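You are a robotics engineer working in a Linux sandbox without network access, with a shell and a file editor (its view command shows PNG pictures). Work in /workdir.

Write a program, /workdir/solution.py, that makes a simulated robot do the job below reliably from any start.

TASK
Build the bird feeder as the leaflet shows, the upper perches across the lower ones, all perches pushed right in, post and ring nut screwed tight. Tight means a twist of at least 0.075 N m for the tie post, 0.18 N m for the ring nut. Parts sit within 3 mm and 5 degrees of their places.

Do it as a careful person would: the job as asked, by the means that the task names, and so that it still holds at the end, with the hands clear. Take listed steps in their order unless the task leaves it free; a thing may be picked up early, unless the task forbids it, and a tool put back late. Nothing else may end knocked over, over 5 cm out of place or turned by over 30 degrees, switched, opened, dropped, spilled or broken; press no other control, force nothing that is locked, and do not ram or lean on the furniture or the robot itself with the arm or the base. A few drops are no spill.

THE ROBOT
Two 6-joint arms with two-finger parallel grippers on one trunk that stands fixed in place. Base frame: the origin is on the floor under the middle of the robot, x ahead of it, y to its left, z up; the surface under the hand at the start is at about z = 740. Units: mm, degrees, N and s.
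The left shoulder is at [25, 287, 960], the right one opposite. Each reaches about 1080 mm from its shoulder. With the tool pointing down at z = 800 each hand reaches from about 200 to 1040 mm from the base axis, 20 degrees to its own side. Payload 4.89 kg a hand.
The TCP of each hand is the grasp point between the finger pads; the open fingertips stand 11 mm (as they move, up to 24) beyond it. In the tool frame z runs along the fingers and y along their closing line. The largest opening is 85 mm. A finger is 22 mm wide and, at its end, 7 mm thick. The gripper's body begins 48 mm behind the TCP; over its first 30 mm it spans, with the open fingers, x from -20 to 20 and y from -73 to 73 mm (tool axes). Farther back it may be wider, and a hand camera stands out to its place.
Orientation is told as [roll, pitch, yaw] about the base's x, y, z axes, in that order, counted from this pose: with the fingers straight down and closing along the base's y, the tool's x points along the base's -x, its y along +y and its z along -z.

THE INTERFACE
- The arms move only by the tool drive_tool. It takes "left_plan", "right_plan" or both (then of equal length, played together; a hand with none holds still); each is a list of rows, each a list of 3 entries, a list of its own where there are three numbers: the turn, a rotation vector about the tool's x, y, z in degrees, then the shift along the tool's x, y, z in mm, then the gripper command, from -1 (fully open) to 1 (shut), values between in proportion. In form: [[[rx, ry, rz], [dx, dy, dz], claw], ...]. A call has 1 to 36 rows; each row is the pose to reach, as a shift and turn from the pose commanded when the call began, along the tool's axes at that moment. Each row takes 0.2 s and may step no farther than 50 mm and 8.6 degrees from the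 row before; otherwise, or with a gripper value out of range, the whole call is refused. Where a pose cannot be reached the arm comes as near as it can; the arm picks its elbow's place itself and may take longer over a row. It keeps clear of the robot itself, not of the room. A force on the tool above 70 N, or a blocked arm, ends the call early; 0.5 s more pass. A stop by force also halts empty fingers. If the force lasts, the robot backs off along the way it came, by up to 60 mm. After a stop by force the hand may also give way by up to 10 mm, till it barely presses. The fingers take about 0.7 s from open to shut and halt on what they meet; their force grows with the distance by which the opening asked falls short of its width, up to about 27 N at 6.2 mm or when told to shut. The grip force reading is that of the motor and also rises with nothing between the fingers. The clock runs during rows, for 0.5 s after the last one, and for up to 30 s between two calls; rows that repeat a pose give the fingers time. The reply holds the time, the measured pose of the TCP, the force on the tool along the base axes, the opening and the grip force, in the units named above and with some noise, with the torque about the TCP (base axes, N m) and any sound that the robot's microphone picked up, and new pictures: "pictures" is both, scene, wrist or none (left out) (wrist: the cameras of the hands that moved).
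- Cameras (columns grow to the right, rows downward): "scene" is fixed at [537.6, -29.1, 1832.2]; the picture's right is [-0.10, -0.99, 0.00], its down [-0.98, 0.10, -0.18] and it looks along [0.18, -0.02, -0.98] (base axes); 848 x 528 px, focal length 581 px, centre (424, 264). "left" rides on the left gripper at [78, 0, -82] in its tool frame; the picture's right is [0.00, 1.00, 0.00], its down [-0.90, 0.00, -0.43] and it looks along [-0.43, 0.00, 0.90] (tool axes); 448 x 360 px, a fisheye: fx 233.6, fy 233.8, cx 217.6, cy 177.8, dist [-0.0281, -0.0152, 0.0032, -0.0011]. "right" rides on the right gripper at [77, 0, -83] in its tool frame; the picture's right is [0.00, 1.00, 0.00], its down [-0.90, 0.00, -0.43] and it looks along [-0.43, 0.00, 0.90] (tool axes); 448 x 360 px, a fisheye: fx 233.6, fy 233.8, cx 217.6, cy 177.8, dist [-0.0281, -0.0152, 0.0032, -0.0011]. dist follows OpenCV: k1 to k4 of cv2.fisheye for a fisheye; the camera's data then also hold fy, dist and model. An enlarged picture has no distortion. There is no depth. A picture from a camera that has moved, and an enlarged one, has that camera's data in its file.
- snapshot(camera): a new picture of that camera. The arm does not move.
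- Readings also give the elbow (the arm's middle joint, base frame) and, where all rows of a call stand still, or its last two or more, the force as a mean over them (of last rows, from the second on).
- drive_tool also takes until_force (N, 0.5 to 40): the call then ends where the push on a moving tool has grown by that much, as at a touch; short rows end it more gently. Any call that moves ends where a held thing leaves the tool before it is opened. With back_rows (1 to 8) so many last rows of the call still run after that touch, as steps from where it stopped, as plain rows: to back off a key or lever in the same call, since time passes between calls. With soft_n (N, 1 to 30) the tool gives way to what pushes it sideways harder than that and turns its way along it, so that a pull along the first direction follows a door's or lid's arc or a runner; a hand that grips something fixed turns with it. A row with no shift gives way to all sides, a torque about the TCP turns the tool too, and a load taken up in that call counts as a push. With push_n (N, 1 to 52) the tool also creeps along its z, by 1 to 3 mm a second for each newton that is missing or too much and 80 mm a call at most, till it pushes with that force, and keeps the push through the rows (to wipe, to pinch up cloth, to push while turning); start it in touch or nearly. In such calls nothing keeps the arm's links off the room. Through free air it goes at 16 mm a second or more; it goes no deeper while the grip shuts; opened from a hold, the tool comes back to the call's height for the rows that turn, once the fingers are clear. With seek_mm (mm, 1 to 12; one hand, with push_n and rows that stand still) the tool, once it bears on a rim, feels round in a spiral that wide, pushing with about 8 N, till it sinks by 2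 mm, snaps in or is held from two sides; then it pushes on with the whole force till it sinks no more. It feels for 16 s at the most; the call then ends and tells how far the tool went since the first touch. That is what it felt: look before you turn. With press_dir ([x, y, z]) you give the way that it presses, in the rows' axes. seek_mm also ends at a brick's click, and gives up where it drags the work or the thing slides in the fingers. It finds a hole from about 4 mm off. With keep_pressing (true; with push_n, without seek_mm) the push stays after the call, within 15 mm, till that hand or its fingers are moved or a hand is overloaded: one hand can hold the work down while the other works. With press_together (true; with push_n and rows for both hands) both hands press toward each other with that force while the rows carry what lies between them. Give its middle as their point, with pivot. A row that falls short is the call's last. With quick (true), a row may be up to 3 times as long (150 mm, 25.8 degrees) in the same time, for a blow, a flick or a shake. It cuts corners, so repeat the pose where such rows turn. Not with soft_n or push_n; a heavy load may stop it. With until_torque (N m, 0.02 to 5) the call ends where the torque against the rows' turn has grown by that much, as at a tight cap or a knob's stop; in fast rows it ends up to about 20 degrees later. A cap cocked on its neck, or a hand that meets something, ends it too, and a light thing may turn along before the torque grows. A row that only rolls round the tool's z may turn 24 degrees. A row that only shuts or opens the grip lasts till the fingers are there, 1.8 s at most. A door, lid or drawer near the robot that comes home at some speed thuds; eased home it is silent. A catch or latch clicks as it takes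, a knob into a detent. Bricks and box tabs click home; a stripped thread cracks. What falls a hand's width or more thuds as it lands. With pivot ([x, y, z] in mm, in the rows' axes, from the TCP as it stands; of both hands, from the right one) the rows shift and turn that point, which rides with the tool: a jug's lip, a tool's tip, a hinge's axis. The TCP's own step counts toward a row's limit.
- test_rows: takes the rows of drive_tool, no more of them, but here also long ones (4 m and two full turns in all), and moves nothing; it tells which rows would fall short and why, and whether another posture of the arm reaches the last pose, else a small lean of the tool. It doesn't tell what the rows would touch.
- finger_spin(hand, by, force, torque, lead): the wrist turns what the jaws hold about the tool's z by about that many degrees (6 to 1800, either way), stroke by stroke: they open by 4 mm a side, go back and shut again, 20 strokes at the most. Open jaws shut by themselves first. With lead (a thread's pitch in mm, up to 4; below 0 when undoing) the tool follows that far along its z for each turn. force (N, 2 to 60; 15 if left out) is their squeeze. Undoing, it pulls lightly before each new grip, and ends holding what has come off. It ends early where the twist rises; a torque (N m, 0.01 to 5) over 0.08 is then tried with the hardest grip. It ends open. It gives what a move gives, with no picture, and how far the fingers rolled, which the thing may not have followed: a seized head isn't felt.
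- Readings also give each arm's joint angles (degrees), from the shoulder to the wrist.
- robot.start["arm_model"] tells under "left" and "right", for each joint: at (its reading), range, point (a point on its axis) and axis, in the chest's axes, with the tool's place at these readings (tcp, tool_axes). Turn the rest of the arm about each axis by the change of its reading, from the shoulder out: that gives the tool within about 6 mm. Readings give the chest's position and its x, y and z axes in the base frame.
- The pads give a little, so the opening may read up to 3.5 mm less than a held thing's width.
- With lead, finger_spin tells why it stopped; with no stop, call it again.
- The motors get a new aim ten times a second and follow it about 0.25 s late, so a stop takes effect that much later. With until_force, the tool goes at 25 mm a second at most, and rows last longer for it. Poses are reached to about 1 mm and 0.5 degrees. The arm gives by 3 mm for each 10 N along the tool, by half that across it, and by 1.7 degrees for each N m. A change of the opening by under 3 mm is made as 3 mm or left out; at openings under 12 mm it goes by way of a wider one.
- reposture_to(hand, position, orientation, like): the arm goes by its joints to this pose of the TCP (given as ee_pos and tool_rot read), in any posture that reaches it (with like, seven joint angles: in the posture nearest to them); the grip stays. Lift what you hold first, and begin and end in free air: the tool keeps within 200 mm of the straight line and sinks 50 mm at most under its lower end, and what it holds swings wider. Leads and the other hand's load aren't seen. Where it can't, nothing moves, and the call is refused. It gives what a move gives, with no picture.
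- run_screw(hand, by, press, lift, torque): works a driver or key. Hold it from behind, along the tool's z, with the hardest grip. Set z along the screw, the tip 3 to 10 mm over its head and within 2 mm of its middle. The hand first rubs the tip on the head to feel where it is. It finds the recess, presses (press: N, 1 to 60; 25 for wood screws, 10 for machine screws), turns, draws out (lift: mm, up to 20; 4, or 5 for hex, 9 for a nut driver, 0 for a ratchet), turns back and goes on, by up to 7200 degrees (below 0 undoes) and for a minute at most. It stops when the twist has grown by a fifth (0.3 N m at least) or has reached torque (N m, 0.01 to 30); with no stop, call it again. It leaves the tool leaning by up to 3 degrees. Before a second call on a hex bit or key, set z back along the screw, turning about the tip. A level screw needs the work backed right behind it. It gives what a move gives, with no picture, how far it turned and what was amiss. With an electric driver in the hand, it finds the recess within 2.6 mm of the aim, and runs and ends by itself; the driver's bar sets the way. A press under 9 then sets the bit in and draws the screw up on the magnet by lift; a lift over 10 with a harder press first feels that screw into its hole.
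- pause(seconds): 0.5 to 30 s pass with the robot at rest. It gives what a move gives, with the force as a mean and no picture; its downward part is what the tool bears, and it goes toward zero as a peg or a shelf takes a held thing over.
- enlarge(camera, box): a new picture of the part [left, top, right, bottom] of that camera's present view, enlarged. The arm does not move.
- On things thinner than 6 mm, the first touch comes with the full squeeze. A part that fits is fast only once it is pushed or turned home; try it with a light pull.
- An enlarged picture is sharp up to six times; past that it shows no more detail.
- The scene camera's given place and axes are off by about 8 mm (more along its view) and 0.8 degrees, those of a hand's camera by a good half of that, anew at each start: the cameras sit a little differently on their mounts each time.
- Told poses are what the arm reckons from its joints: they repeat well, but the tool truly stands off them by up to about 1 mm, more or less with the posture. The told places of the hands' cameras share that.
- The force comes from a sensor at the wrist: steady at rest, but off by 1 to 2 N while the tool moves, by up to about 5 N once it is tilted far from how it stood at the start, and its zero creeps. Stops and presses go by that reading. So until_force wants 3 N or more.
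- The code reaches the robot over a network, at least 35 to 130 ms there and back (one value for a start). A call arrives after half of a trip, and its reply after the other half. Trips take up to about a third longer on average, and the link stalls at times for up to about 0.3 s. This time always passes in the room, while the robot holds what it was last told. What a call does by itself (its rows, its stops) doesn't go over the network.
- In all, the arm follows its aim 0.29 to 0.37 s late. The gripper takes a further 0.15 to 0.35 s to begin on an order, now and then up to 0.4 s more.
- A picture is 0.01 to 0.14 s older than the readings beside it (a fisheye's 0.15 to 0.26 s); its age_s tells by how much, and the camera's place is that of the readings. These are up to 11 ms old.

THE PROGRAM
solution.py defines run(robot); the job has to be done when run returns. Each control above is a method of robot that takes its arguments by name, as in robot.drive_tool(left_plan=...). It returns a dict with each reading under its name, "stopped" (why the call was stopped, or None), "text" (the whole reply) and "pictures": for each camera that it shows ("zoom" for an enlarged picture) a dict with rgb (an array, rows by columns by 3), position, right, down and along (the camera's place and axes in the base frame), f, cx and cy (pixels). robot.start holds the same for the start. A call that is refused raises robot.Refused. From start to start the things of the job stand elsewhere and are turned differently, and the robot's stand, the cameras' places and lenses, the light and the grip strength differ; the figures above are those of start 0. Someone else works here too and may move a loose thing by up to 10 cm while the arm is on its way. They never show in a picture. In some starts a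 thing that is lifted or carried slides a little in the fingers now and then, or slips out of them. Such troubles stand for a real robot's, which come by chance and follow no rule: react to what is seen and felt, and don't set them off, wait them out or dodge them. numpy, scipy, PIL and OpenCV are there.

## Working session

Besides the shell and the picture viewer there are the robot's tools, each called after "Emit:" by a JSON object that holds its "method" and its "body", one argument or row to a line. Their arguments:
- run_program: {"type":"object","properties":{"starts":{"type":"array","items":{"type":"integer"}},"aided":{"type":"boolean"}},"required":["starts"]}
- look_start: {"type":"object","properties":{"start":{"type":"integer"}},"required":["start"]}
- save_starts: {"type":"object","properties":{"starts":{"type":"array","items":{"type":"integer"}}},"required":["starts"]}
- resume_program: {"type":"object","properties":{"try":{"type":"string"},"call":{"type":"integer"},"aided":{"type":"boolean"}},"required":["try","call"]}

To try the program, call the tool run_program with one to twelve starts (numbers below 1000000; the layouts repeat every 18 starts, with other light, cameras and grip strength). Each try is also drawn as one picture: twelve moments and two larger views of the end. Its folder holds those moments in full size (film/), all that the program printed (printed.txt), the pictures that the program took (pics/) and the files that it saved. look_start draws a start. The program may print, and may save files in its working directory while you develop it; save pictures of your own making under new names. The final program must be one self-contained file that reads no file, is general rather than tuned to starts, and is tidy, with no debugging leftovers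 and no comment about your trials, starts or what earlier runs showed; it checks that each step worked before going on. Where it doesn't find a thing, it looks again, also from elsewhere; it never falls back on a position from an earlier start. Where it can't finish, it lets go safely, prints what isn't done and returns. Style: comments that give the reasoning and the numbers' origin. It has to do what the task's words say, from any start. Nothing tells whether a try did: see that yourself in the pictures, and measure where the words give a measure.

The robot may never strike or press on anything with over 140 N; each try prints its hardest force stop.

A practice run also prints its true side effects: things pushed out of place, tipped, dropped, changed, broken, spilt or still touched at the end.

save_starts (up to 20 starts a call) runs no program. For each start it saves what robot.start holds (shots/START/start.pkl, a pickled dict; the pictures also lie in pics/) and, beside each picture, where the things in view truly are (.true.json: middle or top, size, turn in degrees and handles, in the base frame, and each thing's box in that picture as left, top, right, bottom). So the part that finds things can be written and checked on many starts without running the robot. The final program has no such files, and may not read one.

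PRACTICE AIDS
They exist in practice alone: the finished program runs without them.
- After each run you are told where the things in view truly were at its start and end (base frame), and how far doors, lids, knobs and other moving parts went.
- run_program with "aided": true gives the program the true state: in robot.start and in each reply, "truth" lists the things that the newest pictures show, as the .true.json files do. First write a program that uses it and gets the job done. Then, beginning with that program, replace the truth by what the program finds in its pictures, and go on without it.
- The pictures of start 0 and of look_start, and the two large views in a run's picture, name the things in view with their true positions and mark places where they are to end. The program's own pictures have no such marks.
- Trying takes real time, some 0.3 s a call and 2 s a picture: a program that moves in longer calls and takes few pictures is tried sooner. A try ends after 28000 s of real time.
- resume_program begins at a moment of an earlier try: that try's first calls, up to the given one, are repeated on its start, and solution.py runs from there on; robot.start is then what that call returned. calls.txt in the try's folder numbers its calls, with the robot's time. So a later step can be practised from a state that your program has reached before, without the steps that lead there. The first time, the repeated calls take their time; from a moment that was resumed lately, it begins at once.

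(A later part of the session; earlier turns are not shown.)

```bash
cd /workdir && cat src/a_geom.py src/b_parts.py
```

```text
"""Builds the bird feeder in the thirteen steps of its leaflet.

Seeing: every part has a small solid model, whose lines are laid onto the edges in the hand cameras' pictures.
The table is first looked over from above; each part is measured again just before it is gripped, and in the hand.
Moving: a grasp is chosen to suit both where a part lies and where it goes. If none does, the part is laid down
in a better way first. The last millimetres of every move go by touch.
Building: the left hand fits the ports and steadies the feeder; the right hand pushes the perches in and spins
the post and the nut tight. The feeder is turned so that the wall to be worked on faces that hand.
Checking: a step counts as done once its part has been seen in its place. After any trouble the hands are emptied,
the table is looked over again, and the step is repeated.
"""
import itertools
import re
from functools import cached_property, lru_cache, partial

import cv2
import numpy as np
from scipy.optimize import least_squares
from scipy.sparse.csgraph import dijkstra
from scipy.spatial import ConvexHull, cKDTree
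from scipy.spatial.transform import Rotation


class Trouble(Exception):
    """Something did not go as planned; the step is tried again after a new look."""


# ------------------------------------------------------------------ geometry
# Poses are 4x4 matrices; lengths are in mm and angles in degrees throughout.

X, Y, Z = np.eye(3)
norm = np.linalg.norm


def rot(vector):
    return cv2.Rodrigues(np.radians(np.asarray(vector, float)))[0]


def pose(R=np.eye(3), p=(0, 0, 0)):
    T = np.eye(4)
    T[:3, :3], T[:3, 3] = R, p
    return T


def turn(vector):
    return pose(rot(vector))


def shift(vector):
    return pose(p=vector)


def motion(d):
    """The pose that six numbers stand for: a shift, then a rotation vector."""
    return pose(rot(d[3:]), d[:3])


def six(T):
    return np.r_[T[:3, 3], Rotation.from_matrix(T[:3, :3]).as_rotvec(degrees=True)]


def inv(T):
    return pose(T[:3, :3].T, -T[:3, :3].T @ T[:3, 3])


def about(frame, T):
    """The motion T, given in the axes of frame, as a motion in the axes that frame is given in."""
    return frame @ T @ inv(frame)


def apply(T, points):
    return np.asarray(points, float) @ T[:3, :3].T + T[:3, 3]


def unit(v):
    return v / np.maximum(norm(v, axis=-1, keepdims=True), 1e-9)


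def angle(a, b):
    return float(np.degrees(np.arccos(np.clip(unit(a) @ unit(b), -1, 1))))


def block(xs, ys, zs):
    return np.array(list(itertools.product(xs, ys, zs)), float)


def prism(outline, axis, ends):
    return np.array([np.insert(np.array(p, float), axis, end) for p in outline for end in ends])


def mirrored(solids, axis):
    return solids + [s * (1 - 2 * np.eye(3)[axis]) for s in solids]


def four_sides(solids):
    return [s @ rot(Z * a).T for a in (0, 90, 180, 270) for s in solids]


def circle(centre, axis, radius, n):
    """n points of a circle, and its direction at each."""
    u = np.roll(axis, 1)
    v = np.cross(axis, u)
    a = (np.arange(n)[:, None] + .5) * 2 * np.pi / n
    return centre + radius * (np.cos(a) * u + np.sin(a) * v), np.cos(a) * v - np.sin(a) * u


class Shape:
    """A union of convex solids, with points along every line that a camera can see on it.

    solids: corner lists. turned: (axis, [(height, radius), ...]) profiles of round bodies.
    circles: (centre, axis, radius) of hole rims. hoop: (centre, axis, radius, wire radius).
    members: (shape, pose) of other shapes that are part of this one.
    step: spacing of the line points. clear: it does not hide other things.
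    """

    def __init__(self, solids=(), turned=(), circles=(), hoop=None, members=(), step=1.5, clear=False):
        self.solids, self.clear = list(solids), clear
        circles, lines = list(circles), []

        def add(points, directions, radius=0.0):
            # With a radius, the points lie on an axis and what shows is the outline beside it.
            for r in {radius, -radius}:
                lines.append(np.c_[points, np.broadcast_to(directions, points.shape), np.full(len(points), r)])

        for axis, profile in turned:
            circles += [(axis * h, axis, r) for h, r in profile]
            for (h0, r0), (h1, r1) in zip(profile, profile[1:]):
                if h1 > h0:
                    self.solids.append(np.vstack([circle(axis * h, axis, r, 16)[0] for h, r in ((h0, r0), (h1, r1))]))
                if r0 == r1:
                    # Long sides get no more points than short ones, or the ends would not count.
                    add(np.linspace(h0, h1, min(int((h1 - h0) / step), 40) + 3)[1:-1, None] * axis, axis, r0)
        for centre, axis, radius in circles:
            add(*circle(centre, axis, radius, max(16, int(6.3 * radius / step))))
        if hoop:
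            centre, axis, radius, wire = hoop
            points, directions = circle(centre, axis, radius, 48)
            add(points, directions, wire)
            for k in range(0, 48, 6):
                self.solids.append(np.vstack([p + .9 * wire * np.array([axis, -axis, unit(p - centre), unit(centre - p)])
                                              for p in points[[k - 6, k - 3, k]]]))
        for shape, T in members:
            self.solids += [apply(T, corners) for corners in shape.solids]
            lines.append(np.c_[apply(T, shape.points), shape.directions @ T[:3, :3].T, shape.radii][::3])
        planes = [ConvexHull(s).equations for s in self.solids]
        self.faces = [p[np.unique(p.round(4), axis=0, return_index=True)[1]] for p in planes]
        self.planes = np.vstack(self.faces)
        self.first = np.cumsum([0] + [len(f) for f in self.faces[:-1]])
        for corners, faces in zip(solids, self.faces):
            for points, direction in self._creases(corners, faces, step):
                add(points, direction)
        lines = np.vstack(lines)
        key = np.c_[lines[:, :3], np.abs(lines[:, 3:6]), lines[:, 6]].round(1)
        lines = lines[np.sort(np.unique(key, axis=0, return_index=True)[1])]
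        self.points, self.directions, self.radii = lines[:, :3], lines[:, 3:6], lines[:, 6]
        self.corners = np.vstack(self.solids)
        self.middle = (self.corners.min(0) + self.corners.max(0)) / 2
        self.radius = norm(self.corners - self.middle, axis=1).max()

    def _creases(self, corners, faces, step):
        """The edges of one solid, less the stretches that are buried in a neighbour or flush with it."""
        on = np.abs(corners @ faces[:, :3].T + faces[:, 3]) < 2e-3
        a = np.radians(np.arange(7, 360, 15))[:, None]
        for i, j in itertools.combinations(range(len(corners)), 2):
            along = corners[j] - corners[i]
            if (on[i] & on[j]).sum() >= 2 and norm(along) > step:
                n = round(norm(along) / step)
                points = corners[i] + (np.arange(n)[:, None] + .5) / n * along
                u = faces[on[i] & on[j]][0, :3]
                probes = points[:, None] + .1 * (np.cos(a) * u + np.sin(a) * np.cross(unit(along), u))
                inside = (self.distance(probes.reshape(-1, 3)) < 0).reshape(n, -1).mean(1)
                yield points[(inside != .5) & (inside < .95)], unit(along)

    @cached_property
    def skin(self):
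        """Points all over the surface, for clearance checks; closer together than a finger is thick."""
        gap = 3 if self.radius < 60 else 5
        found = [self.corners, self.points[self.radii == 0]]
        for corners, faces in zip(self.solids, self.faces):
            for plane in faces:
                flat = corners[np.abs(corners @ plane[:3] + plane[3]) < 2e-3]
                u = unit(flat[1] - flat[0])
                axes = np.array([u, np.cross(plane[:3], u)])
                spans = [np.linspace(c.min(), c.max(), int(np.ptp(c) / gap) + 2) for c in axes @ flat.T]
                points = np.array(list(itertools.product(*spans))) @ axes - plane[3] * plane[:3]
                found.append(points[(points @ faces[:, :3].T + faces[:, 3]).max(1) < 2e-3])
        points = np.vstack(found)
        points = points[self.distance(points) > -.2]
        return points[np.unique(np.round(points / gap * 1.5), axis=0, return_index=True)[1]]

    def distance(self, points):
        return np.maximum.reduceat(points @ self.planes[:, :3].T + self.planes[:, 3], self.first, axis=1).min(1)

    def hides(self, points, eye):
        """Which of the points' lines of sight pass through the shape (shrunk a hair, to spare its own edges)."""
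        normals = self.planes[:, :3].T.astype(np.float32)
        depth = points.astype(np.float32) @ normals + (self.planes[:, 3] + .12).astype(np.float32)
        slope = (eye - points).astype(np.float32) @ normals + np.float32(1e-9)
        t = -depth / slope
        enter = np.maximum.reduceat(np.where(slope < 0, t, 0), self.first, axis=1)
        leave = np.minimum.reduceat(np.where(slope > 0, t, 1), self.first, axis=1)
        return (np.maximum(enter, 0) < np.minimum(leave, 1)).any(1)

    def outline(self, eye, every=1):
        """The line points that show from the eye, with the lines' directions."""
        points, directions = self.points[::every], self.directions[::every]
        points = points + self.radii[::every, None] * unit(np.cross(directions, points - eye))
        seen = ~self.hides(points, eye)
        return points[seen], directions[seen]


# --------------------------------------------------------------------- parts
# The kit's sizes, as measured in the hand cameras' pictures (to about 0.2 mm).

def dish_shape():
    def wall(section):
        return np.array([(x, side * x, z) for x, z in section for side in (-1, 1)])

    rim = wall([(64.8, 3.8), (67, 15), (64, 15), (61.1, 3.8)])
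    socket = wall([(28, 3.8), (28, 26), (25.9, 26), (25, 24.9), (25, 3.8)])
    floors = [block((-64.8, 64.8), (-64.8, 64.8), (0, 3.8)), block((-25, 25), (-25, 25), (3.8, 16))]
    return Shape(four_sides([rim, socket]) + floors, turned=[(Z, [(16, 2.9), (26.5, 2.9), (28, 2)])], step=2.5)


def collar_shape():
    """Slots and perch holes face +x and -x; the lips on the plain walls enter the dish or a tube."""
    lip = np.vstack([block((-24.7, 24.7), (21.55, 24.65), (3, 61)), block((-22.55, 22.55), (21.55, 23.65), (0, 64))])
    jamb = prism([(12, 8), (27.8, 8), (27.8, 56), (14, 56), (12, 54)], 0, (24, 28))
    plain = [block((-28, 28), (24.65, 27.8), (8, 56)), lip]
    slotted = mirrored([jamb], 1) + [block((24, 28), (-12, 12), (8, 28)), block((9, 24), (-10, 10), (8, 28))]
    return Shape(mirrored(plain, 1) + mirrored(slotted, 0), circles=[(Z * 18 + X * x, X, 5.5) for x in (-28, 28)])


def port_shape():
    """The cheeks point along +x; the collar's wall runs in the groove between the two flanges."""
    flange = [(-13.2, -13.55), (13.2, -13.55), (15, -11.75), (15, 14), (-15, 14), (-15, -11.75)]
    cheek = prism([(-2.13, -13.55), (11.8, -13.55), (11.8, 6.4), (4.8, 14), (-2.13, 14)], 1, (10.4, 13))
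    return Shape([prism(flange, 0, (-12, -9.4)), prism(flange, 0, (-4.93, -2.13)),
                  block((-9.4, -4.93), (-11.72, 11.72), (-13.55, 14)), block((-2.13, 11.8), (-13, 13), (-13.55, -11)),
                  block((9.2, 11.8), (-13, 13), (-13.55, -3.5))] + mirrored([cheek], 1),
                 circles=[(X * -2.13, X, 7)], step=1)


def roof_shape():
    slopes = np.vstack([block((-58, 58), (-58, 58), (7, 9)), block((-16, 16), (-16, 16), (24,))])
    return Shape([slopes, block((-24.6, 24.6), (-24.6, 24.6), (0, 7))], turned=[(Z, [(24, 13.8), (36, 13.8)])],
                 circles=[(Z * 36, Z, 3.4)], step=2)


def turns(axis, count):
    return [turn(axis * 360 * k / count) for k in range(count)]


class Kind:
    """One kind of part.

    alike: the turns that leave it as it is. ups: its directions that can point up when it lies loose, likeliest first.
    pinches: (closing direction, width, best place for the pads) of the ways to hold it.
    """

    def __init__(self, name, count, colour, shape, alike, ups, pinches):
        self.name, self.count, self.colour, self.shape = name, count, colour, shape
        self.alike, self.ups, self.pinches = alike, ups, pinches


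ROUND = 24  # a round part is planned as if it had this many sides
DISH = Kind("dish", 1, "green", dish_shape(), turns(Z, 4), [Z], [(Y, 56, Z * 18)])
COLLAR = Kind("collar", 2, "green", collar_shape(), turns(Z, 2), [Z, Y, X, -Z], [(Y, 55.6, Z * 36), (X, 56, Z * 36)])
ROOF = Kind("roof", 1, "green", roof_shape(), turns(Z, 4), [Z, -Z], [(Y, 27.6, Z * 31)])
PORT = Kind("port", 4, "yellow", port_shape(), turns(Z, 1), [Z, X, -X, Y, -Y, -Z],
            [(Y, 26, X * 5), (Y, 30, X * -7), (Z, 27.55, np.array([-5, 0, .22])), (X, 23.8, np.array([-.1, 0, -4]))])
TUBE = Kind("tube", 2, "any", Shape(four_sides([block((24.95, 28), (-28, 28), (0, 40))]), clear=True),
            turns(Z, 4), [Z, X], [(Y, 56, Z * 22)])
PERCH = Kind("perch", 4, "orange", Shape(turned=[(X, [(-37.5, 2.8), (-36, 4), (-20.7, 4), (-20.7, 6), (36, 6), (37.5, 4.7)])]),
             turns(X, ROUND), [Z], [(Y, 12, X * 9)])
POST = Kind("post", 1, "any", Shape(turned=[(Z, [(0, 6.5), (180, 6.5), (180, 2.9), (232.5, 2.9), (234, 2)])], step=1),
            turns(Z, ROUND), [Z, X], [(Y, 13, Z * 105)])
WASHER = Kind("washer", 1, "black", Shape(turned=[(Z, [(0, 11), (9, 11)])], circles=[(Z * 9, Z, 4.9)], step=1),
              turns(Z, ROUND), [Z, X], [(Y, 22, Z * 5)])
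# On its side the nut tips over onto its ring, the more the flatter that lies.
NUT_UPS = [rot(Z * roll) @ rot(Y * tip) @ X for roll, tip in ((0, 17), (22, 15), (-22, 15), (55, 5), (-55, 5), (90, 0))] + [Z]
NUT = Kind("ring nut", 1, "yellow", Shape(turned=[(Z, [(0, 12), (12.1, 12), (17, 3)])], circles=[(Z * 0, Z, 4.55)],
                                           hoop=(Z * 26.6, X, 10.35, 2.07), step=1),
           turns(Z, ROUND), NUT_UPS, [(Y, 24, Z * 6)])
LEAFLET = Kind("leaflet", 1, "white", Shape([prism([(0, 0), (2, 0), (152, 261), (150, 261)], 1, (-210, 210))], step=6),
               turns(Z, 1), [Z], [])
# What a perch and the post are presented in, each in the axes of its part.
CRADLE = Kind("rack", 0, "any", Shape([block((x - 4, x + 4), ys, zs) for x in (-12, 26) for ys, zs in (
    ((-21, 21), (-13, -6)), ((6, 9.6), (-6, -1)), ((-9.6, -6), (-6, -1)))]), [], [], [])
HOLDER = Kind("holder", 0, "any", Shape(turned=[(Z, [(0, 15.5), (20, 15.5)])]), [], [], [])
# The post's ends hardly show, so it is found and measured by its foot, with the holder round it.
FOOT = Kind("foot", 1, "any", Shape(turned=[(Z, [(0, 15.5), (20, 15.5), (20, 6.5), (80, 6.5)])], circles=[(Z * 20, Z, 10)]),
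            turns(Z, ROUND), [Z], [])
KINDS = [ROOF, COLLAR, PORT, NUT, PERCH, POST, WASHER, TUBE]
```

```bash
cd /workdir && cat src/d_arm.py
```

```text
# ---------------------------------------------------------------------- arms
# Link lengths are those of robot.start["arm_model"]; the right arm is the left one's mirror image.
# The program works out the joints itself, so that it knows where the wrist and forearm go.

LEFT, RIGHT = 1, -1
DOWN = np.diag([-1.0, 1, -1])
PAN = np.array([60, 420, 960.0])
STRAIGHT = np.array([[-1.0, 0, 0], [0, 0, -1], [0, -1, 0]])  # the tool's axes with all joints at zero
# The joints' ranges less a margin; that also keeps the elbow and the wrist off their singular postures.
LOWEST, HIGHEST = np.array([[-120, -85, 14, -55, 22, -166], [120, 105, 155, 262, 158, 166]])
BALL = 56  # radius of the balls that enclose the arm's links
WIDEST = 85


def swivel(axis, degrees):
    a, K = np.radians(degrees)[..., None, None], np.cross(np.eye(3), axis)
    return np.eye(3) + np.sin(a) * K + (1 - np.cos(a)) * (K @ K)


def mirror(side, poses):
    flip = np.array([1, side, 1, 1])
    return poses * flip * flip[:, None]


def joints_for(side, tools):
    """Joint angles, elbow up, for any array of tool poses; NaN where the arm does not reach."""
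    tools = mirror(side, tools)
    x, y, z = np.moveaxis(tools[..., :3, 3] - 242 * tools[..., :3, 2] - PAN, -1, 0)
    with np.errstate(invalid="ignore"):
        out = np.sqrt(x * x + y * y - 134 ** 2)
        pan = -np.arctan2(y, x) - np.arctan2(134, out)
        R = swivel(Z, np.degrees(pan)) @ tools[..., :3, :3] @ STRAIGHT
        pitch = np.arctan2(R[..., 0, 1], R[..., 2, 1])
        u, v = out - 100 * np.cos(pitch), z + 100 * np.sin(pitch)
        elbow = np.arccos((u * u + v * v - 425 ** 2 - 392 ** 2) / (2 * 425 * 392))
        lift = np.arctan2(u, v) - np.arctan2(392 * np.sin(elbow), 425 + 392 * np.cos(elbow))
        q = np.degrees(np.stack([pan, lift, elbow, (lift + elbow - pitch + 1.3) % (2 * np.pi) - 1.3,
                                 np.arccos(R[..., 1, 1]), np.arctan2(R[..., 1, 0], -R[..., 1, 2])], -1))
    return np.where(((q > LOWEST) & (q < HIGHEST)).all(-1, keepdims=True), q, np.nan)


def forward(side, q):
    """The tool's pose and the centres of the arm's balls, for any array of joint angles."""
    pan, lift, elbow, pitch, yaw, roll = np.moveaxis(q, -1, 0)
    plane = swivel(Z, -pan)
    upper, fore, link = (plane @ swivel(Y, a) for a in (lift, lift + elbow, lift + elbow - pitch))
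    R = link @ swivel(X, yaw) @ swivel(Y, roll) @ STRAIGHT
    aside = 134 * plane[..., 1]
    legs = [(425 * upper[..., 2], 5), (aside, 2), (392 * fore[..., 2], 6), (-aside, 2), (100 * link[..., 0], 2), (50 * R[..., 2], 1)]
    balls = (PAN - aside)[..., None, :] + np.cumsum(np.stack([leg / n for leg, n in legs for _ in range(n)], -2), -2)
    tools = np.zeros(pan.shape + (4, 4))
    tools[..., :3, :3], tools[..., :3, 3], tools[..., 3, 3] = R, balls[..., -1, :] + 192 * R[..., 2], 1
    return mirror(side, tools), balls * [1, side, 1]


def fingertip(gap):
    """How far the fingertips stand beyond the TCP: 11 mm when open, 24 mm when nearly shut."""
    return 24 - 13 * (max(gap / 2 - 4.6, 0) / 37.9) ** 2.1


def hand_boxes(narrow, wide):
    """(low, high) corners, in tool axes and on the +y side, of the hand as it moves between two openings."""
    inner, outer, near, far = narrow / 2, wide / 2, fingertip(wide), fingertip(narrow)
    return np.array([[(-11, inner, near - 37.5), (11, outer + 7.5, far)],  # pad
                     [(-8, inner + 7, near - 37.5), (8, outer + 15, far - 12)],  # back of the finger
                     [(-19.5, inner + 1.5, near - 60), (19.5, outer + 31, far - 38.5)],  # knuckle
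                     [(-20, -75, -85), (20, 61 + .28 * outer, -48)],  # palm and linkage
                     [(-38, -38, -142), (38, 38, -78)],  # body
                     [(-59, -20, -126), (-37, 20, -78)],  # block at its back
                     [(37, -21, -125), (111, 21, -69)]])  # camera


@lru_cache(None)
def hand_shape(gap):
    return Shape(mirrored([block(*box.T) for box in hand_boxes(gap, gap)[:6]], 1), step=8)


def eased(steps):
    """Shares of a way that is so many full steps long, with shorter steps at both ends."""
    n = int(steps) + 3 if steps > 2 else int(steps) + 1
    weights = np.minimum(np.minimum(np.arange(n), np.arange(n)[::-1]) + 1, 3)
    return np.cumsum(weights) / weights.sum()


class Arm:
    """One arm with its hand and camera.

    load: the thing it holds. taken, hold: that thing's pose in tool axes, as it was gripped and as it was last seen.
    goal: where it is to go, in the dish's axes.
    width: the opening that the jaws shut to. aimed: where the tool would stand if nothing pushed on it.
    """

    def __init__(self, robot, side):
        self.robot, self.side, self.name = robot, side, "left" if side == LEFT else "right"
        self.read(robot.start)
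        self.asked = self.width = self.gap
        self.load = self.taken = self.hold = self.goal = None
        self.lens = {key: value for key, value in robot.start["pictures"][self.name].items() if key != "rgb"}
        self.camera = inv(self.tool) @ Picture.told(robot.start["pictures"][self.name]).camera
        self.mount = np.eye(4)  # from the camera's told place to its true one, in tool axes

    def read(self, reply):
        position, angles, joints, self.force, self.torque = (np.array(reply[f"{self.name}_{key}"]) for key in (
            "ee_pos", "tool_rot", "joint angles", "contact_force", "wrist_torque"))
        self.gap = float(reply[f"{self.name}_finger_gap"])
        self.tool = self.aimed = pose(Rotation.from_euler("xyz", angles, degrees=True).as_matrix() @ DOWN, position)
        self.joints = np.delete(joints, 2)  # the third reading is a joint that this arm does not have
        return reply

    def drive(self, poses, **options):
        """Goes through the poses; returns the last reply."""
        while True:
            # In free air the rows are reckoned from the measured pose, so that errors do not add up.
            rows = [six(inv(self.aimed if self.is_pressing else self.tool) @ T) for T in poses[:36]]
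            # Past half a turn a rotation vector flips, so a new call begins before that.
            rows = list(itertools.takewhile(lambda row: norm(row[3:]) < 170, rows))
            claw = float(np.clip(1 - 2 * self.asked / WIDEST, -1, 1))
            plan = [[row[3:].tolist(), row[:3].tolist(), claw] for row in rows]
            reply = self.read(self.robot.drive_tool(**{self.name + "_plan": plan}, **options))
            reached, poses = poses[len(rows) - 1], poses[len(rows):]
            if not reply["stopped"] and "push_n" not in options:
                self.aimed = reached
            if self.load:
                self.load.pose = self.tool @ self.hold
                if self.is_empty:
                    raise Trouble(f"the {self.load.kind.name} slipped out of the {self.name} hand")
            if reply["stopped"] or not poses or not self.is_at(reached, 6):
                return reply

    @property
    def hand(self):
        """The hand as something that hides things from a camera."""
        return hand_shape(round(self.gap)), self.tool

    @property
    def is_empty(self):
        return self.gap < self.width - 5

    @property
    def is_pressing(self):
        """The arm gives by 1.5 to 3 mm for each 10 N, so that a push shows as a lag behind its aim."""
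        return 1.5 < norm((self.aimed - self.tool)[:3, 3]) < 25 and norm(self.force) > 5

    @property
    def grasp(self):
        """The present hold on the load, in the form that grasps_of gives."""
        return inv(self.hold)[None], np.array([self.width]), np.zeros(1)

    def is_at(self, target, mm):
        off = six(inv(self.tool) @ target)
        return norm(off[:3]) < mm and norm(off[3:]) < 1.4

    def line(self, target, step):
        """Poses along the straight way to a target; rows may be 50 mm and 8.6 degrees long, and these stay under that."""
        way = six(inv(self.tool) @ target)
        return [self.tool @ motion(way * share) for share in eased(max(norm(way[:3]) / step, norm(way[3:]) / 7))]

    def follow(self, poses):
        """Moves through free air. The last pose is repeated so that the arm is at rest when it is read."""
        reply = self.drive(poses + poses[-1:])
        if reply["stopped"] or not self.is_at(poses[-1], 8):
            raise Trouble(f"the {self.name} arm was stopped on its way ({reply['stopped'] or 'fell short'})")

    def move(self, target, step=25):
        self.follow(self.line(target, step))

    def feel(self, target, force, step):
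        """Moves until the push has grown by force; returns the mm that are left of the way."""
        way = unit(target[:3, 3] - self.tool[:3, 3])
        self.drive(self.line(target, step), until_force=force)
        return float((target[:3, 3] - self.tool[:3, 3]) @ way)

    def grip(self, gap):
        if self.is_pressing:
            # The push is eased off first, or the hand would lunge as it lets go.
            self.drive([self.tool] * 2)
        self.asked, self.aimed = gap, self.tool
        self.drive([self.tool])

    def open_to(self, gap):
        if self.asked == 0 or abs(gap - self.gap) > 2:
            self.grip(gap)

    def seek(self, way, width, force):
        """Pushes along a way and feels round for a hole."""
        self.drive([self.tool] * 2, push_n=force, seek_mm=width, press_dir=(way @ self.tool[:3, :3]).tolist())

    def tighten(self, torque):
        """Spins what the jaws hold down a thread of 1 mm pitch; tells whether the twist rose well above torque."""
        stalls = 0
        for _ in range(7):  # a call makes about three turns, and the threads take about six
            # A good third more leaves room for the sensor's error.
            stop = self.read(self.robot.finger_spin(hand=self.name, by=1800, force=20, torque=1.2 * torque + .022, lead=1))["stopped"]
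            stalls += bool(stop)
            if "torque asked for" in (stop or ""):
                return True
            if stalls == 3:
                # A weak grip slips before that, and the reply tells at what twist.
                return any(float(twist) > 1.1 * torque for twist in re.findall(r"about ([\d.]+) N m", stop))
        return False

    def picture(self, point, radius):
        """An enlarged picture of what is within radius of a point."""
        x, y, z = apply(inv(self.tool @ self.mount @ self.camera), point)
        off_axis = np.arctan2(np.hypot(x, y), z)
        bent = off_axis * (1 + np.dot(self.lens["dist"], off_axis ** np.array([2, 4, 6, 8])))
        middle = np.array([self.lens["cx"], self.lens["cy"]]) + self.lens["f"] * bent * unit(np.array([x, y]))
        # A box of under 75 px would be enlarged more than six times, which shows no more.
        half = np.clip(self.lens["f"] * np.arctan(radius / norm([x, y, z])), 38, 150)
        middle = np.clip(middle, half, np.array([448, 360]) - half)
        box = np.r_[middle - half, middle + half].astype(int).tolist()
        told = Picture.told(self.robot.enlarge(camera=self.name, box=box)["pictures"]["zoom"])
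        return told.seen_from(about(self.tool, self.mount) @ told.camera)

    def overview(self):
        """A picture of all the table that lies before the fingers, from tiles of 22 degrees that overlap a little."""
        self.open_to(WIDEST)
        eye = (self.tool @ self.camera)[:3, 3]
        tiles = [self.picture(eye + rot(-Y * pitch) @ rot(X * aside) @ Z * -500, 100) for pitch in (2, 20, 38) for aside in range(-38, 39, 19)]
        return Picture.stitched(tiles).less(*self.hand)
```

```bash
cd /workdir && cat src/e_plan.py
```

```text
# ------------------------------------------------------------------ planning

STANDOFF = 65  # this far ahead of the TCP a part is in the middle of the hand camera's picture
OPEN = 11  # the jaws open this much wider than what they take: 5 mm a side, several times the error of a look
TRANSIT = 825  # above the tallest loose part but the post, in case something lies where it was not seen


class Thing:
    """A part and where it is; measured tells that it was seen from nearby as it lies.

    home is its place in the dish's axes once it is built in, and done tells that it was checked there.
    """

    def __init__(self, kind, at):
        self.kind, self.pose, self.measured, self.home, self.done = kind, at, False, None, False

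    @property
    def middle(self):
        return apply(self.pose, self.kind.shape.middle)

    @property
    def lowest(self):
        return apply(self.pose, self.kind.shape.corners)[:, 2].min()

    @property
    def cloud(self):
        return apply(self.pose, self.kind.shape.skin)


def box_distance(points, boxes):
    """For each point, how far it is outside the nearest box (a little less near corners)."""
    points, low, high = np.ascontiguousarray(points.T), boxes[:, 0, :, None], boxes[:, 1, :, None]
    return np.maximum(low - points, points - high).max(1).min(0)


def hand_distance(points, tool, boxes):
    points = apply(inv(tool), points)
    points[:, 1] = np.abs(points[:, 1])
    return box_distance(points, boxes)


def swept(boxes):
    """The boxes as they come in along the tool's z from the standoff."""
    return boxes - np.array([Z * STANDOFF, Z * 0])


def box_corners(boxes):
    corners = boxes[:, np.indices((2, 2, 2)).reshape(3, 8).T, [0, 1, 2]].reshape(-1, 3)
    return np.vstack([corners, corners * [1, -1, 1]])


def arm_cloud(side, tool, gap):
    """Points all over an arm and its hand, for the other one to keep clear of."""
    points = [apply(tool, hand_shape(round(gap)).skin), apply(tool, block((37, 62, 87, 111), (-21, 0, 21), (-125, -97, -69)))]
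    q = joints_for(side, tool)
    if not np.isnan(q[0]):
        points.append((forward(side, q)[1][:, None] + BALL * unit(block(*[(-3, -1, 1, 3)] * 3))).reshape(-1, 3))
    return np.vstack(points)


class Room:
    """What an arm has to keep clear of: clouds of points, the table top, and what stands at its ends."""

    def __init__(self, clouds, table):
        self.points, self.table = np.vstack(clouds), table
        self.tree = cKDTree(self.points)
        cells, cell_of = np.unique(np.round(self.points / 20), axis=0, return_inverse=True)
        self.cells, self.cell_of = cells * 20, cell_of.ravel()

    def _nearest(self, distance, enough):
        # No point is more than 18 mm from the middle of its cell, so most cells need no closer look.
        return distance(self.points[(distance(self.cells) < enough + 18)[self.cell_of]]).min(initial=enough)

    def hand_slack(self, tool, boxes, enough):
        aside = self.table.off_ends(apply(tool, box_corners(boxes))).min() - 15  # the table's ends are known to about that
        return min(self._nearest(lambda points: hand_distance(points, tool, boxes), enough), aside)

    def load_slack(self, shape, at, enough):
        box = np.array([[shape.corners.min(0), shape.corners.max(0)]])
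        return self._nearest(lambda points: box_distance(apply(inv(at), points), box), enough)

    def arm_slack(self, balls, enough):
        apart = self.tree.query(balls, distance_upper_bound=BALL + enough)[0].min()
        return min(apart, balls[:, 2].min() - TRAY, self.table.off_ends(balls).min(), BALL + enough) - BALL


@lru_cache(None)
def grasps_of(kind):
    """Ways to hold a kind of part: the tool's poses in the part's axes, the widths, and how poor each hold is."""
    shape, found = kind.shape, []
    # A round part that lies low can be taken aslant only by a corner of the pads, so poorer holds are kept for it.
    poorer = 3.5 if len(kind.alike) == ROUND else 2
    for closing, width, best in kind.pinches:
        u, tip = np.roll(closing, 1), fingertip(width)
        face = best + block(np.arange(-35, 36.0), np.arange(-35, 36.0), (0,)) @ np.array([u, np.cross(closing, u), closing])
        for side, depth in itertools.product((-1, 1), (-.45, .45)):
            face = face[shape.distance(face + closing * side * (width / 2 + depth)) * depth > 0]
        step = float(np.clip(np.sqrt(len(face)) / 8, 2, 6))
        offsets = list(itertools.product(np.arange(-4, 5) * step, np.arange(-30, 16, step)))
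        # Nothing else of the part may come within 1.5 mm of the hand, on the way in or when it has shut.
        boxes = np.vstack([hand_boxes(width + 4, width + 4), swept(hand_boxes(width + OPEN, width + OPEN))]) + [[-1.5], [1.5]]
        for degrees, roll in itertools.product(range(0, 360, 15), (1, -1)):
            along = rot(closing * degrees) @ u
            frame = pose(np.c_[np.cross(closing * roll, along), closing * roll, along], best)
            touch, choices = apply(inv(frame), face)[:, ::2], []
            for offset in offsets:
                on = touch - offset
                on = on[(np.abs(on[:, 0]) < 10) & (on[:, 1] < tip - 1) & (on[:, 1] > tip - 34)]
                if len(on) > min(.15 * len(face), 30):
                    x, z = on.mean(0)
                    # Good: a wide patch, near the best place, on the middle of the pad's front half.
                    choices.append((7 / np.sqrt(on.var(0).sum()) + 6 / np.sqrt(len(on)) + norm([x, z] + np.array(offset)) / 14
                                    + abs(x) / 8 + max(tip - z - 15, 0) / 8 + max(6 - tip + z, 0) / 2, offset))
            depths = set()
            for cost, (x, z) in sorted(choices):
                tool = frame @ shift([x, 0, z])
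                key = (z, np.sign(x) if abs(x) > step else 0)
                if key not in depths and cost < min(choices)[0] + poorer and hand_distance(shape.skin, tool, boxes).min() > 0:
                    depths.add(key)
                    found.append((tool, width, cost))
    return tuple(np.array(column) for column in zip(*found))


class Site:
    """A place where a hand is to hold a part.

    poses: the part's poses to choose from. way: motions that the held part goes through, the first being none.
    floor: how low a finger may go. extra(tools): a further cost, if any. bias: a cost for each of the poses.
    """

    def __init__(self, poses, way, room, floor=TRAY, extra=None, bias=0):
        self.poses, self.way, self.room = np.array(poses), np.array(way), room
        self.floor, self.extra, self.bias = floor, extra, bias

    def path(self, tools):
        return np.concatenate([(tools @ shift(-Z * STANDOFF))[..., None, :, :], self.way @ tools[..., None, :, :]], -3)

    def strain(self, side, holds, widths, wanted=True):
        """For each wanted hold and each pose, the part of the cost that is quick to reckon: reach, joint limits, height."""
        cost = np.full((len(holds), len(self.poses)), np.inf)
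        downward = holds[:, :3, 2] @ self.poses[:, 2, :3].T < -.2
        for width in np.unique(widths):
            pairs = np.argwhere(downward & (wanted & (widths == width))[:, None])
            for first in range(0, len(pairs), 10000):  # in batches, as there may be millions
                g, v = pairs[first:first + 10000].T
                tools = self.poses[v] @ holds[g]
                low = (tools[:, 2, :3] @ box_corners(hand_boxes(width, width + OPEN)).T).min(1) + tools[:, 2, 3]
                g, v, tools, low = (column[low > self.floor + 1] for column in (g, v, tools, low))
                q = joints_for(side, self.path(tools))
                c = (np.maximum(1 - np.minimum(q - LOWEST, HIGHEST - q) / 18, 0) ** 2).sum(2).max(1) * 2
                c += np.maximum(TRAY + 2.5 - low, 0) / 2 + (1 + tools[:, 2, 2]) ** 2 * 2 + np.abs(q[:, 1, 5]) / 600
                c += self.extra(tools) if self.extra else 0
                cost[g, v] = np.where(np.abs(np.diff(q, axis=1)).max((1, 2)) < 100, c, np.inf)
        return cost + self.bias

    def crowding(self, side, tool, width, least=1):
        """The rest of the cost: it rises as hand or arm come within 8 mm of anything, and they have to keep the least."""
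        path = self.path(tool)
        empty, holding = swept(hand_boxes(width, width + OPEN)), hand_boxes(width, width)
        # The palm and the camera are known less well than the fingers, and move more when the tool turns.
        for boxes in (empty, holding):
            boxes[3:] += np.array([[-2], [2]]) * (1 + least)
        slack = self.room.arm_slack(forward(side, joints_for(side, path))[1].reshape(-1, 3), 30) / 3
        for k, T in enumerate(path[1:]):
            if slack > least:
                slack = min(slack, self.room.hand_slack(T, holding if k else empty, 8))
        return (8 - min(slack, 8)) ** 2 / 12 if slack > least else np.inf


def choose(side, grasps, sites, limit=np.inf):
    """The grasp that suits all the sites best: (cost, width, tool pose at each site, number of the pose taken there).

    None if there is none under the limit. Clearances are slow to reckon, so only the front runner's are.
    """
    holds, widths, poor = grasps
    costs, total = [], poor
    for site in sites:
        costs.append(site.strain(side, holds, widths, total < limit))
        total = total + costs[-1].min(1)
    done = [np.zeros(cost.shape, bool) for cost in costs]
    for _ in range(8000):
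        g = total.argmin()
        if not total[g] < limit:
            break
        taken = [int(cost[g].argmin()) for cost in costs]
        tools = [site.poses[v] @ holds[g] for site, v in zip(sites, taken)]
        open_ = [s for s, v in enumerate(taken) if not done[s][g, v]]
        if not open_:
            return float(total[g]), float(widths[g]), tools, taken
        s, v = open_[0], taken[open_[0]]
        done[s][g, v] = True
        # A grasp is chosen with a mm to spare, so that it still serves when it has turned out a little otherwise.
        costs[s][g, v] += sites[s].crowding(side, tools[s], widths[g], int(len(holds) > 1))
        total[g] = poor[g] + sum(cost[g].min() for cost in costs)
    return None


def handiness(side, grasps, site, poses):
    """For each pose in which a part might lie in the open, the cost of taking it from there to a site."""
    holds, widths, poor = grasps
    strains = site.strain(side, holds, widths)
    costs = poor + strains.min(1)
    for g in np.flatnonzero(np.isfinite(costs)):
        costs[g] += site.crowding(side, site.poses[strains[g].argmin()] @ holds[g], widths[g])

    def cramped(tools):
        balls = forward(side, joints_for(side, lying.path(tools)))[1]
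        return np.where(np.minimum(balls[..., 2] - TRAY, site.room.table.off_ends(balls)).min((1, 2)) > BALL + 12, 0, np.inf)

    best, lying = np.argsort(costs)[:150], Site(poses, [np.eye(4)], None, extra=cramped)
    return (costs[best, None] + lying.strain(side, holds[best], widths[best])).min(0)


def route(arm, target, room, margin=25):
    """Poses from where an arm is to a target, by straight runs in joint space between a few trial postures.

    The way keeps margin mm from everything and stays above TRANSIT, except close to its ends. What the hand
    carries stays low over the table, where it can be picked up again if it slips; an empty hand stays off the trunk.
    """
    side, ends = arm.side, np.array([arm.tool, target])
    nearest = room.table.front + 20 - 12 * (25 - margin) if arm.load else 320
    q_ends = joints_for(side, ends)
    if np.isnan(q_ends[0, 0]):
        q_ends[0] = arm.joints
    if np.isnan(q_ends[1, 0]):
        raise Trouble(f"the {arm.name} arm does not reach where it should go")
    boxes = hand_boxes(arm.gap, arm.gap)
    corners = box_corners(boxes)
    if arm.load:
        corners = np.vstack([corners, apply(arm.hold, arm.load.kind.shape.corners)])

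    def slack(tool, balls):
        points = apply(tool, corners)
        least = min(room.hand_slack(tool, boxes, margin), room.arm_slack(balls, margin), room.table.off_ends(points).min())
        if arm.load:
            least = min(least, room.load_slack(arm.load.kind.shape, tool @ arm.hold, margin))
        return np.array([least - margin, points[:, 2].min() - TRANSIT, tool[0, 3] - nearest])

    short = [np.minimum(slack(T, balls), 0) - 2 for T, balls in zip(*forward(side, q_ends))]

    def is_free(q):
        tool, balls = forward(side, q)
        away = [np.maximum(norm(tool[:3, 3] - T[:3, 3]) - np.array([35, 0, 0]), 0) for T in ends]
        allowed = [np.minimum(s + np.array([.25, .5, .2]) * mm, 0) for s, mm in zip(short, away)]
        return (slack(tool, balls) >= np.minimum(*allowed)).all()

    def length(a, b):
        """In rows: joint speeds that keep the tool under 40 mm and 7 degrees a row."""
        return np.sqrt((((b - a) / [2.5, 3, 4, 7, 7, 7]) ** 2).sum(-1))

    def risk(q):
        """The higher a load is when it slips, the more it upsets; it bounces on by some 25 mm and a third of its height."""
        x, _, z = (forward(side, q)[0] @ arm.hold @ shift(arm.load.kind.shape.middle))[:, :3, 3].T
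        over_edge = np.exp(np.minimum(room.table.front - x, 0) / (25 + np.maximum(z - TABLE, 0) / 3))
        return np.maximum(z - TRANSIT - 15, 0) / 18 + 30 * over_edge

    def run(a, b, steps):
        return a + (b - a) * steps[:, None]

    random = np.random.default_rng(0)
    vias = [shift(Z * up - unit(np.r_[T[:2, 3] - PAN[:2] * [1, side], 0]) * back) @ T
            for T in ends for up in (0, 50, 110, 190, 280) for back in (0, 70, 150) if up or back]
    for T, way in itertools.product(ends, range(-90, 91, 45) if arm.load else ()):
        vias += [shift(rot(Z * way) @ X * 130 + Z * up) @ T for up in (0, TRANSIT + 12 - apply(T, corners)[:, 2].min())]
    nodes = np.vstack([q_ends, joints_for(side, np.array(vias))])
    nodes = nodes[~np.isnan(nodes[:, 0])]
    checked = {}
    for extra in (0, 40, 120):
        a, b = nodes[random.integers(len(nodes), size=(2, extra))]
        blends = np.clip(a + (b - a) * random.random((extra, 6)) + random.normal(0, [4, 6, 8, 15, 15, 15], (extra, 6)), LOWEST, HIGHEST)
        nodes = np.vstack([nodes] + [q for q in blends if is_free(q)])
        graph, weights = length(nodes[:, None], nodes) + 1, 1 + (risk(nodes) if arm.load else np.zeros(len(nodes)))
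        graph *= (weights[:, None] + weights) / 2
        while True:
            for (i, j), free in checked.items():
                if not free:
                    graph[i, j] = graph[j, i] = np.inf
            distance, before = dijkstra(graph, indices=1, return_predecessors=True)
            if np.isinf(distance[0]):
                break
            chain = [0]
            while chain[-1] != 1:
                chain.append(int(before[chain[-1]]))
            for i, j in zip(chain, chain[1:]):
                if (i, j) not in checked:
                    steps = np.linspace(0, 1, int(2.5 * length(nodes[i], nodes[j])) + 4)[1:]
                    checked[i, j] = all(is_free(q) for q in random.permutation(run(nodes[i], nodes[j], steps)))
                if not checked[i, j]:
                    break
            else:
                return rows_along(side, nodes[chain], ends)
    if margin > 10:
        return route(arm, target, room, margin - 8)
    raise Trouble(f"there is no free way for the {arm.name} arm")


def rows_along(side, postures, ends):
    """Tool poses, a row apart, along straight runs between postures; they slow down at each corner."""
    poses = []
    for a, b in zip(postures, postures[1:]):
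        fine = forward(side, np.linspace(a, b, 30))[0]
        steps = np.abs([norm(six(inv(A) @ B).reshape(2, 3), axis=1) for A, B in zip(fine, fine[1:])]) / [40, 7]
        poses += list(forward(side, a + (b - a) * eased(steps.max() * 29)[:, None])[0])
    return poses[:-1] + [ends[1]]
```

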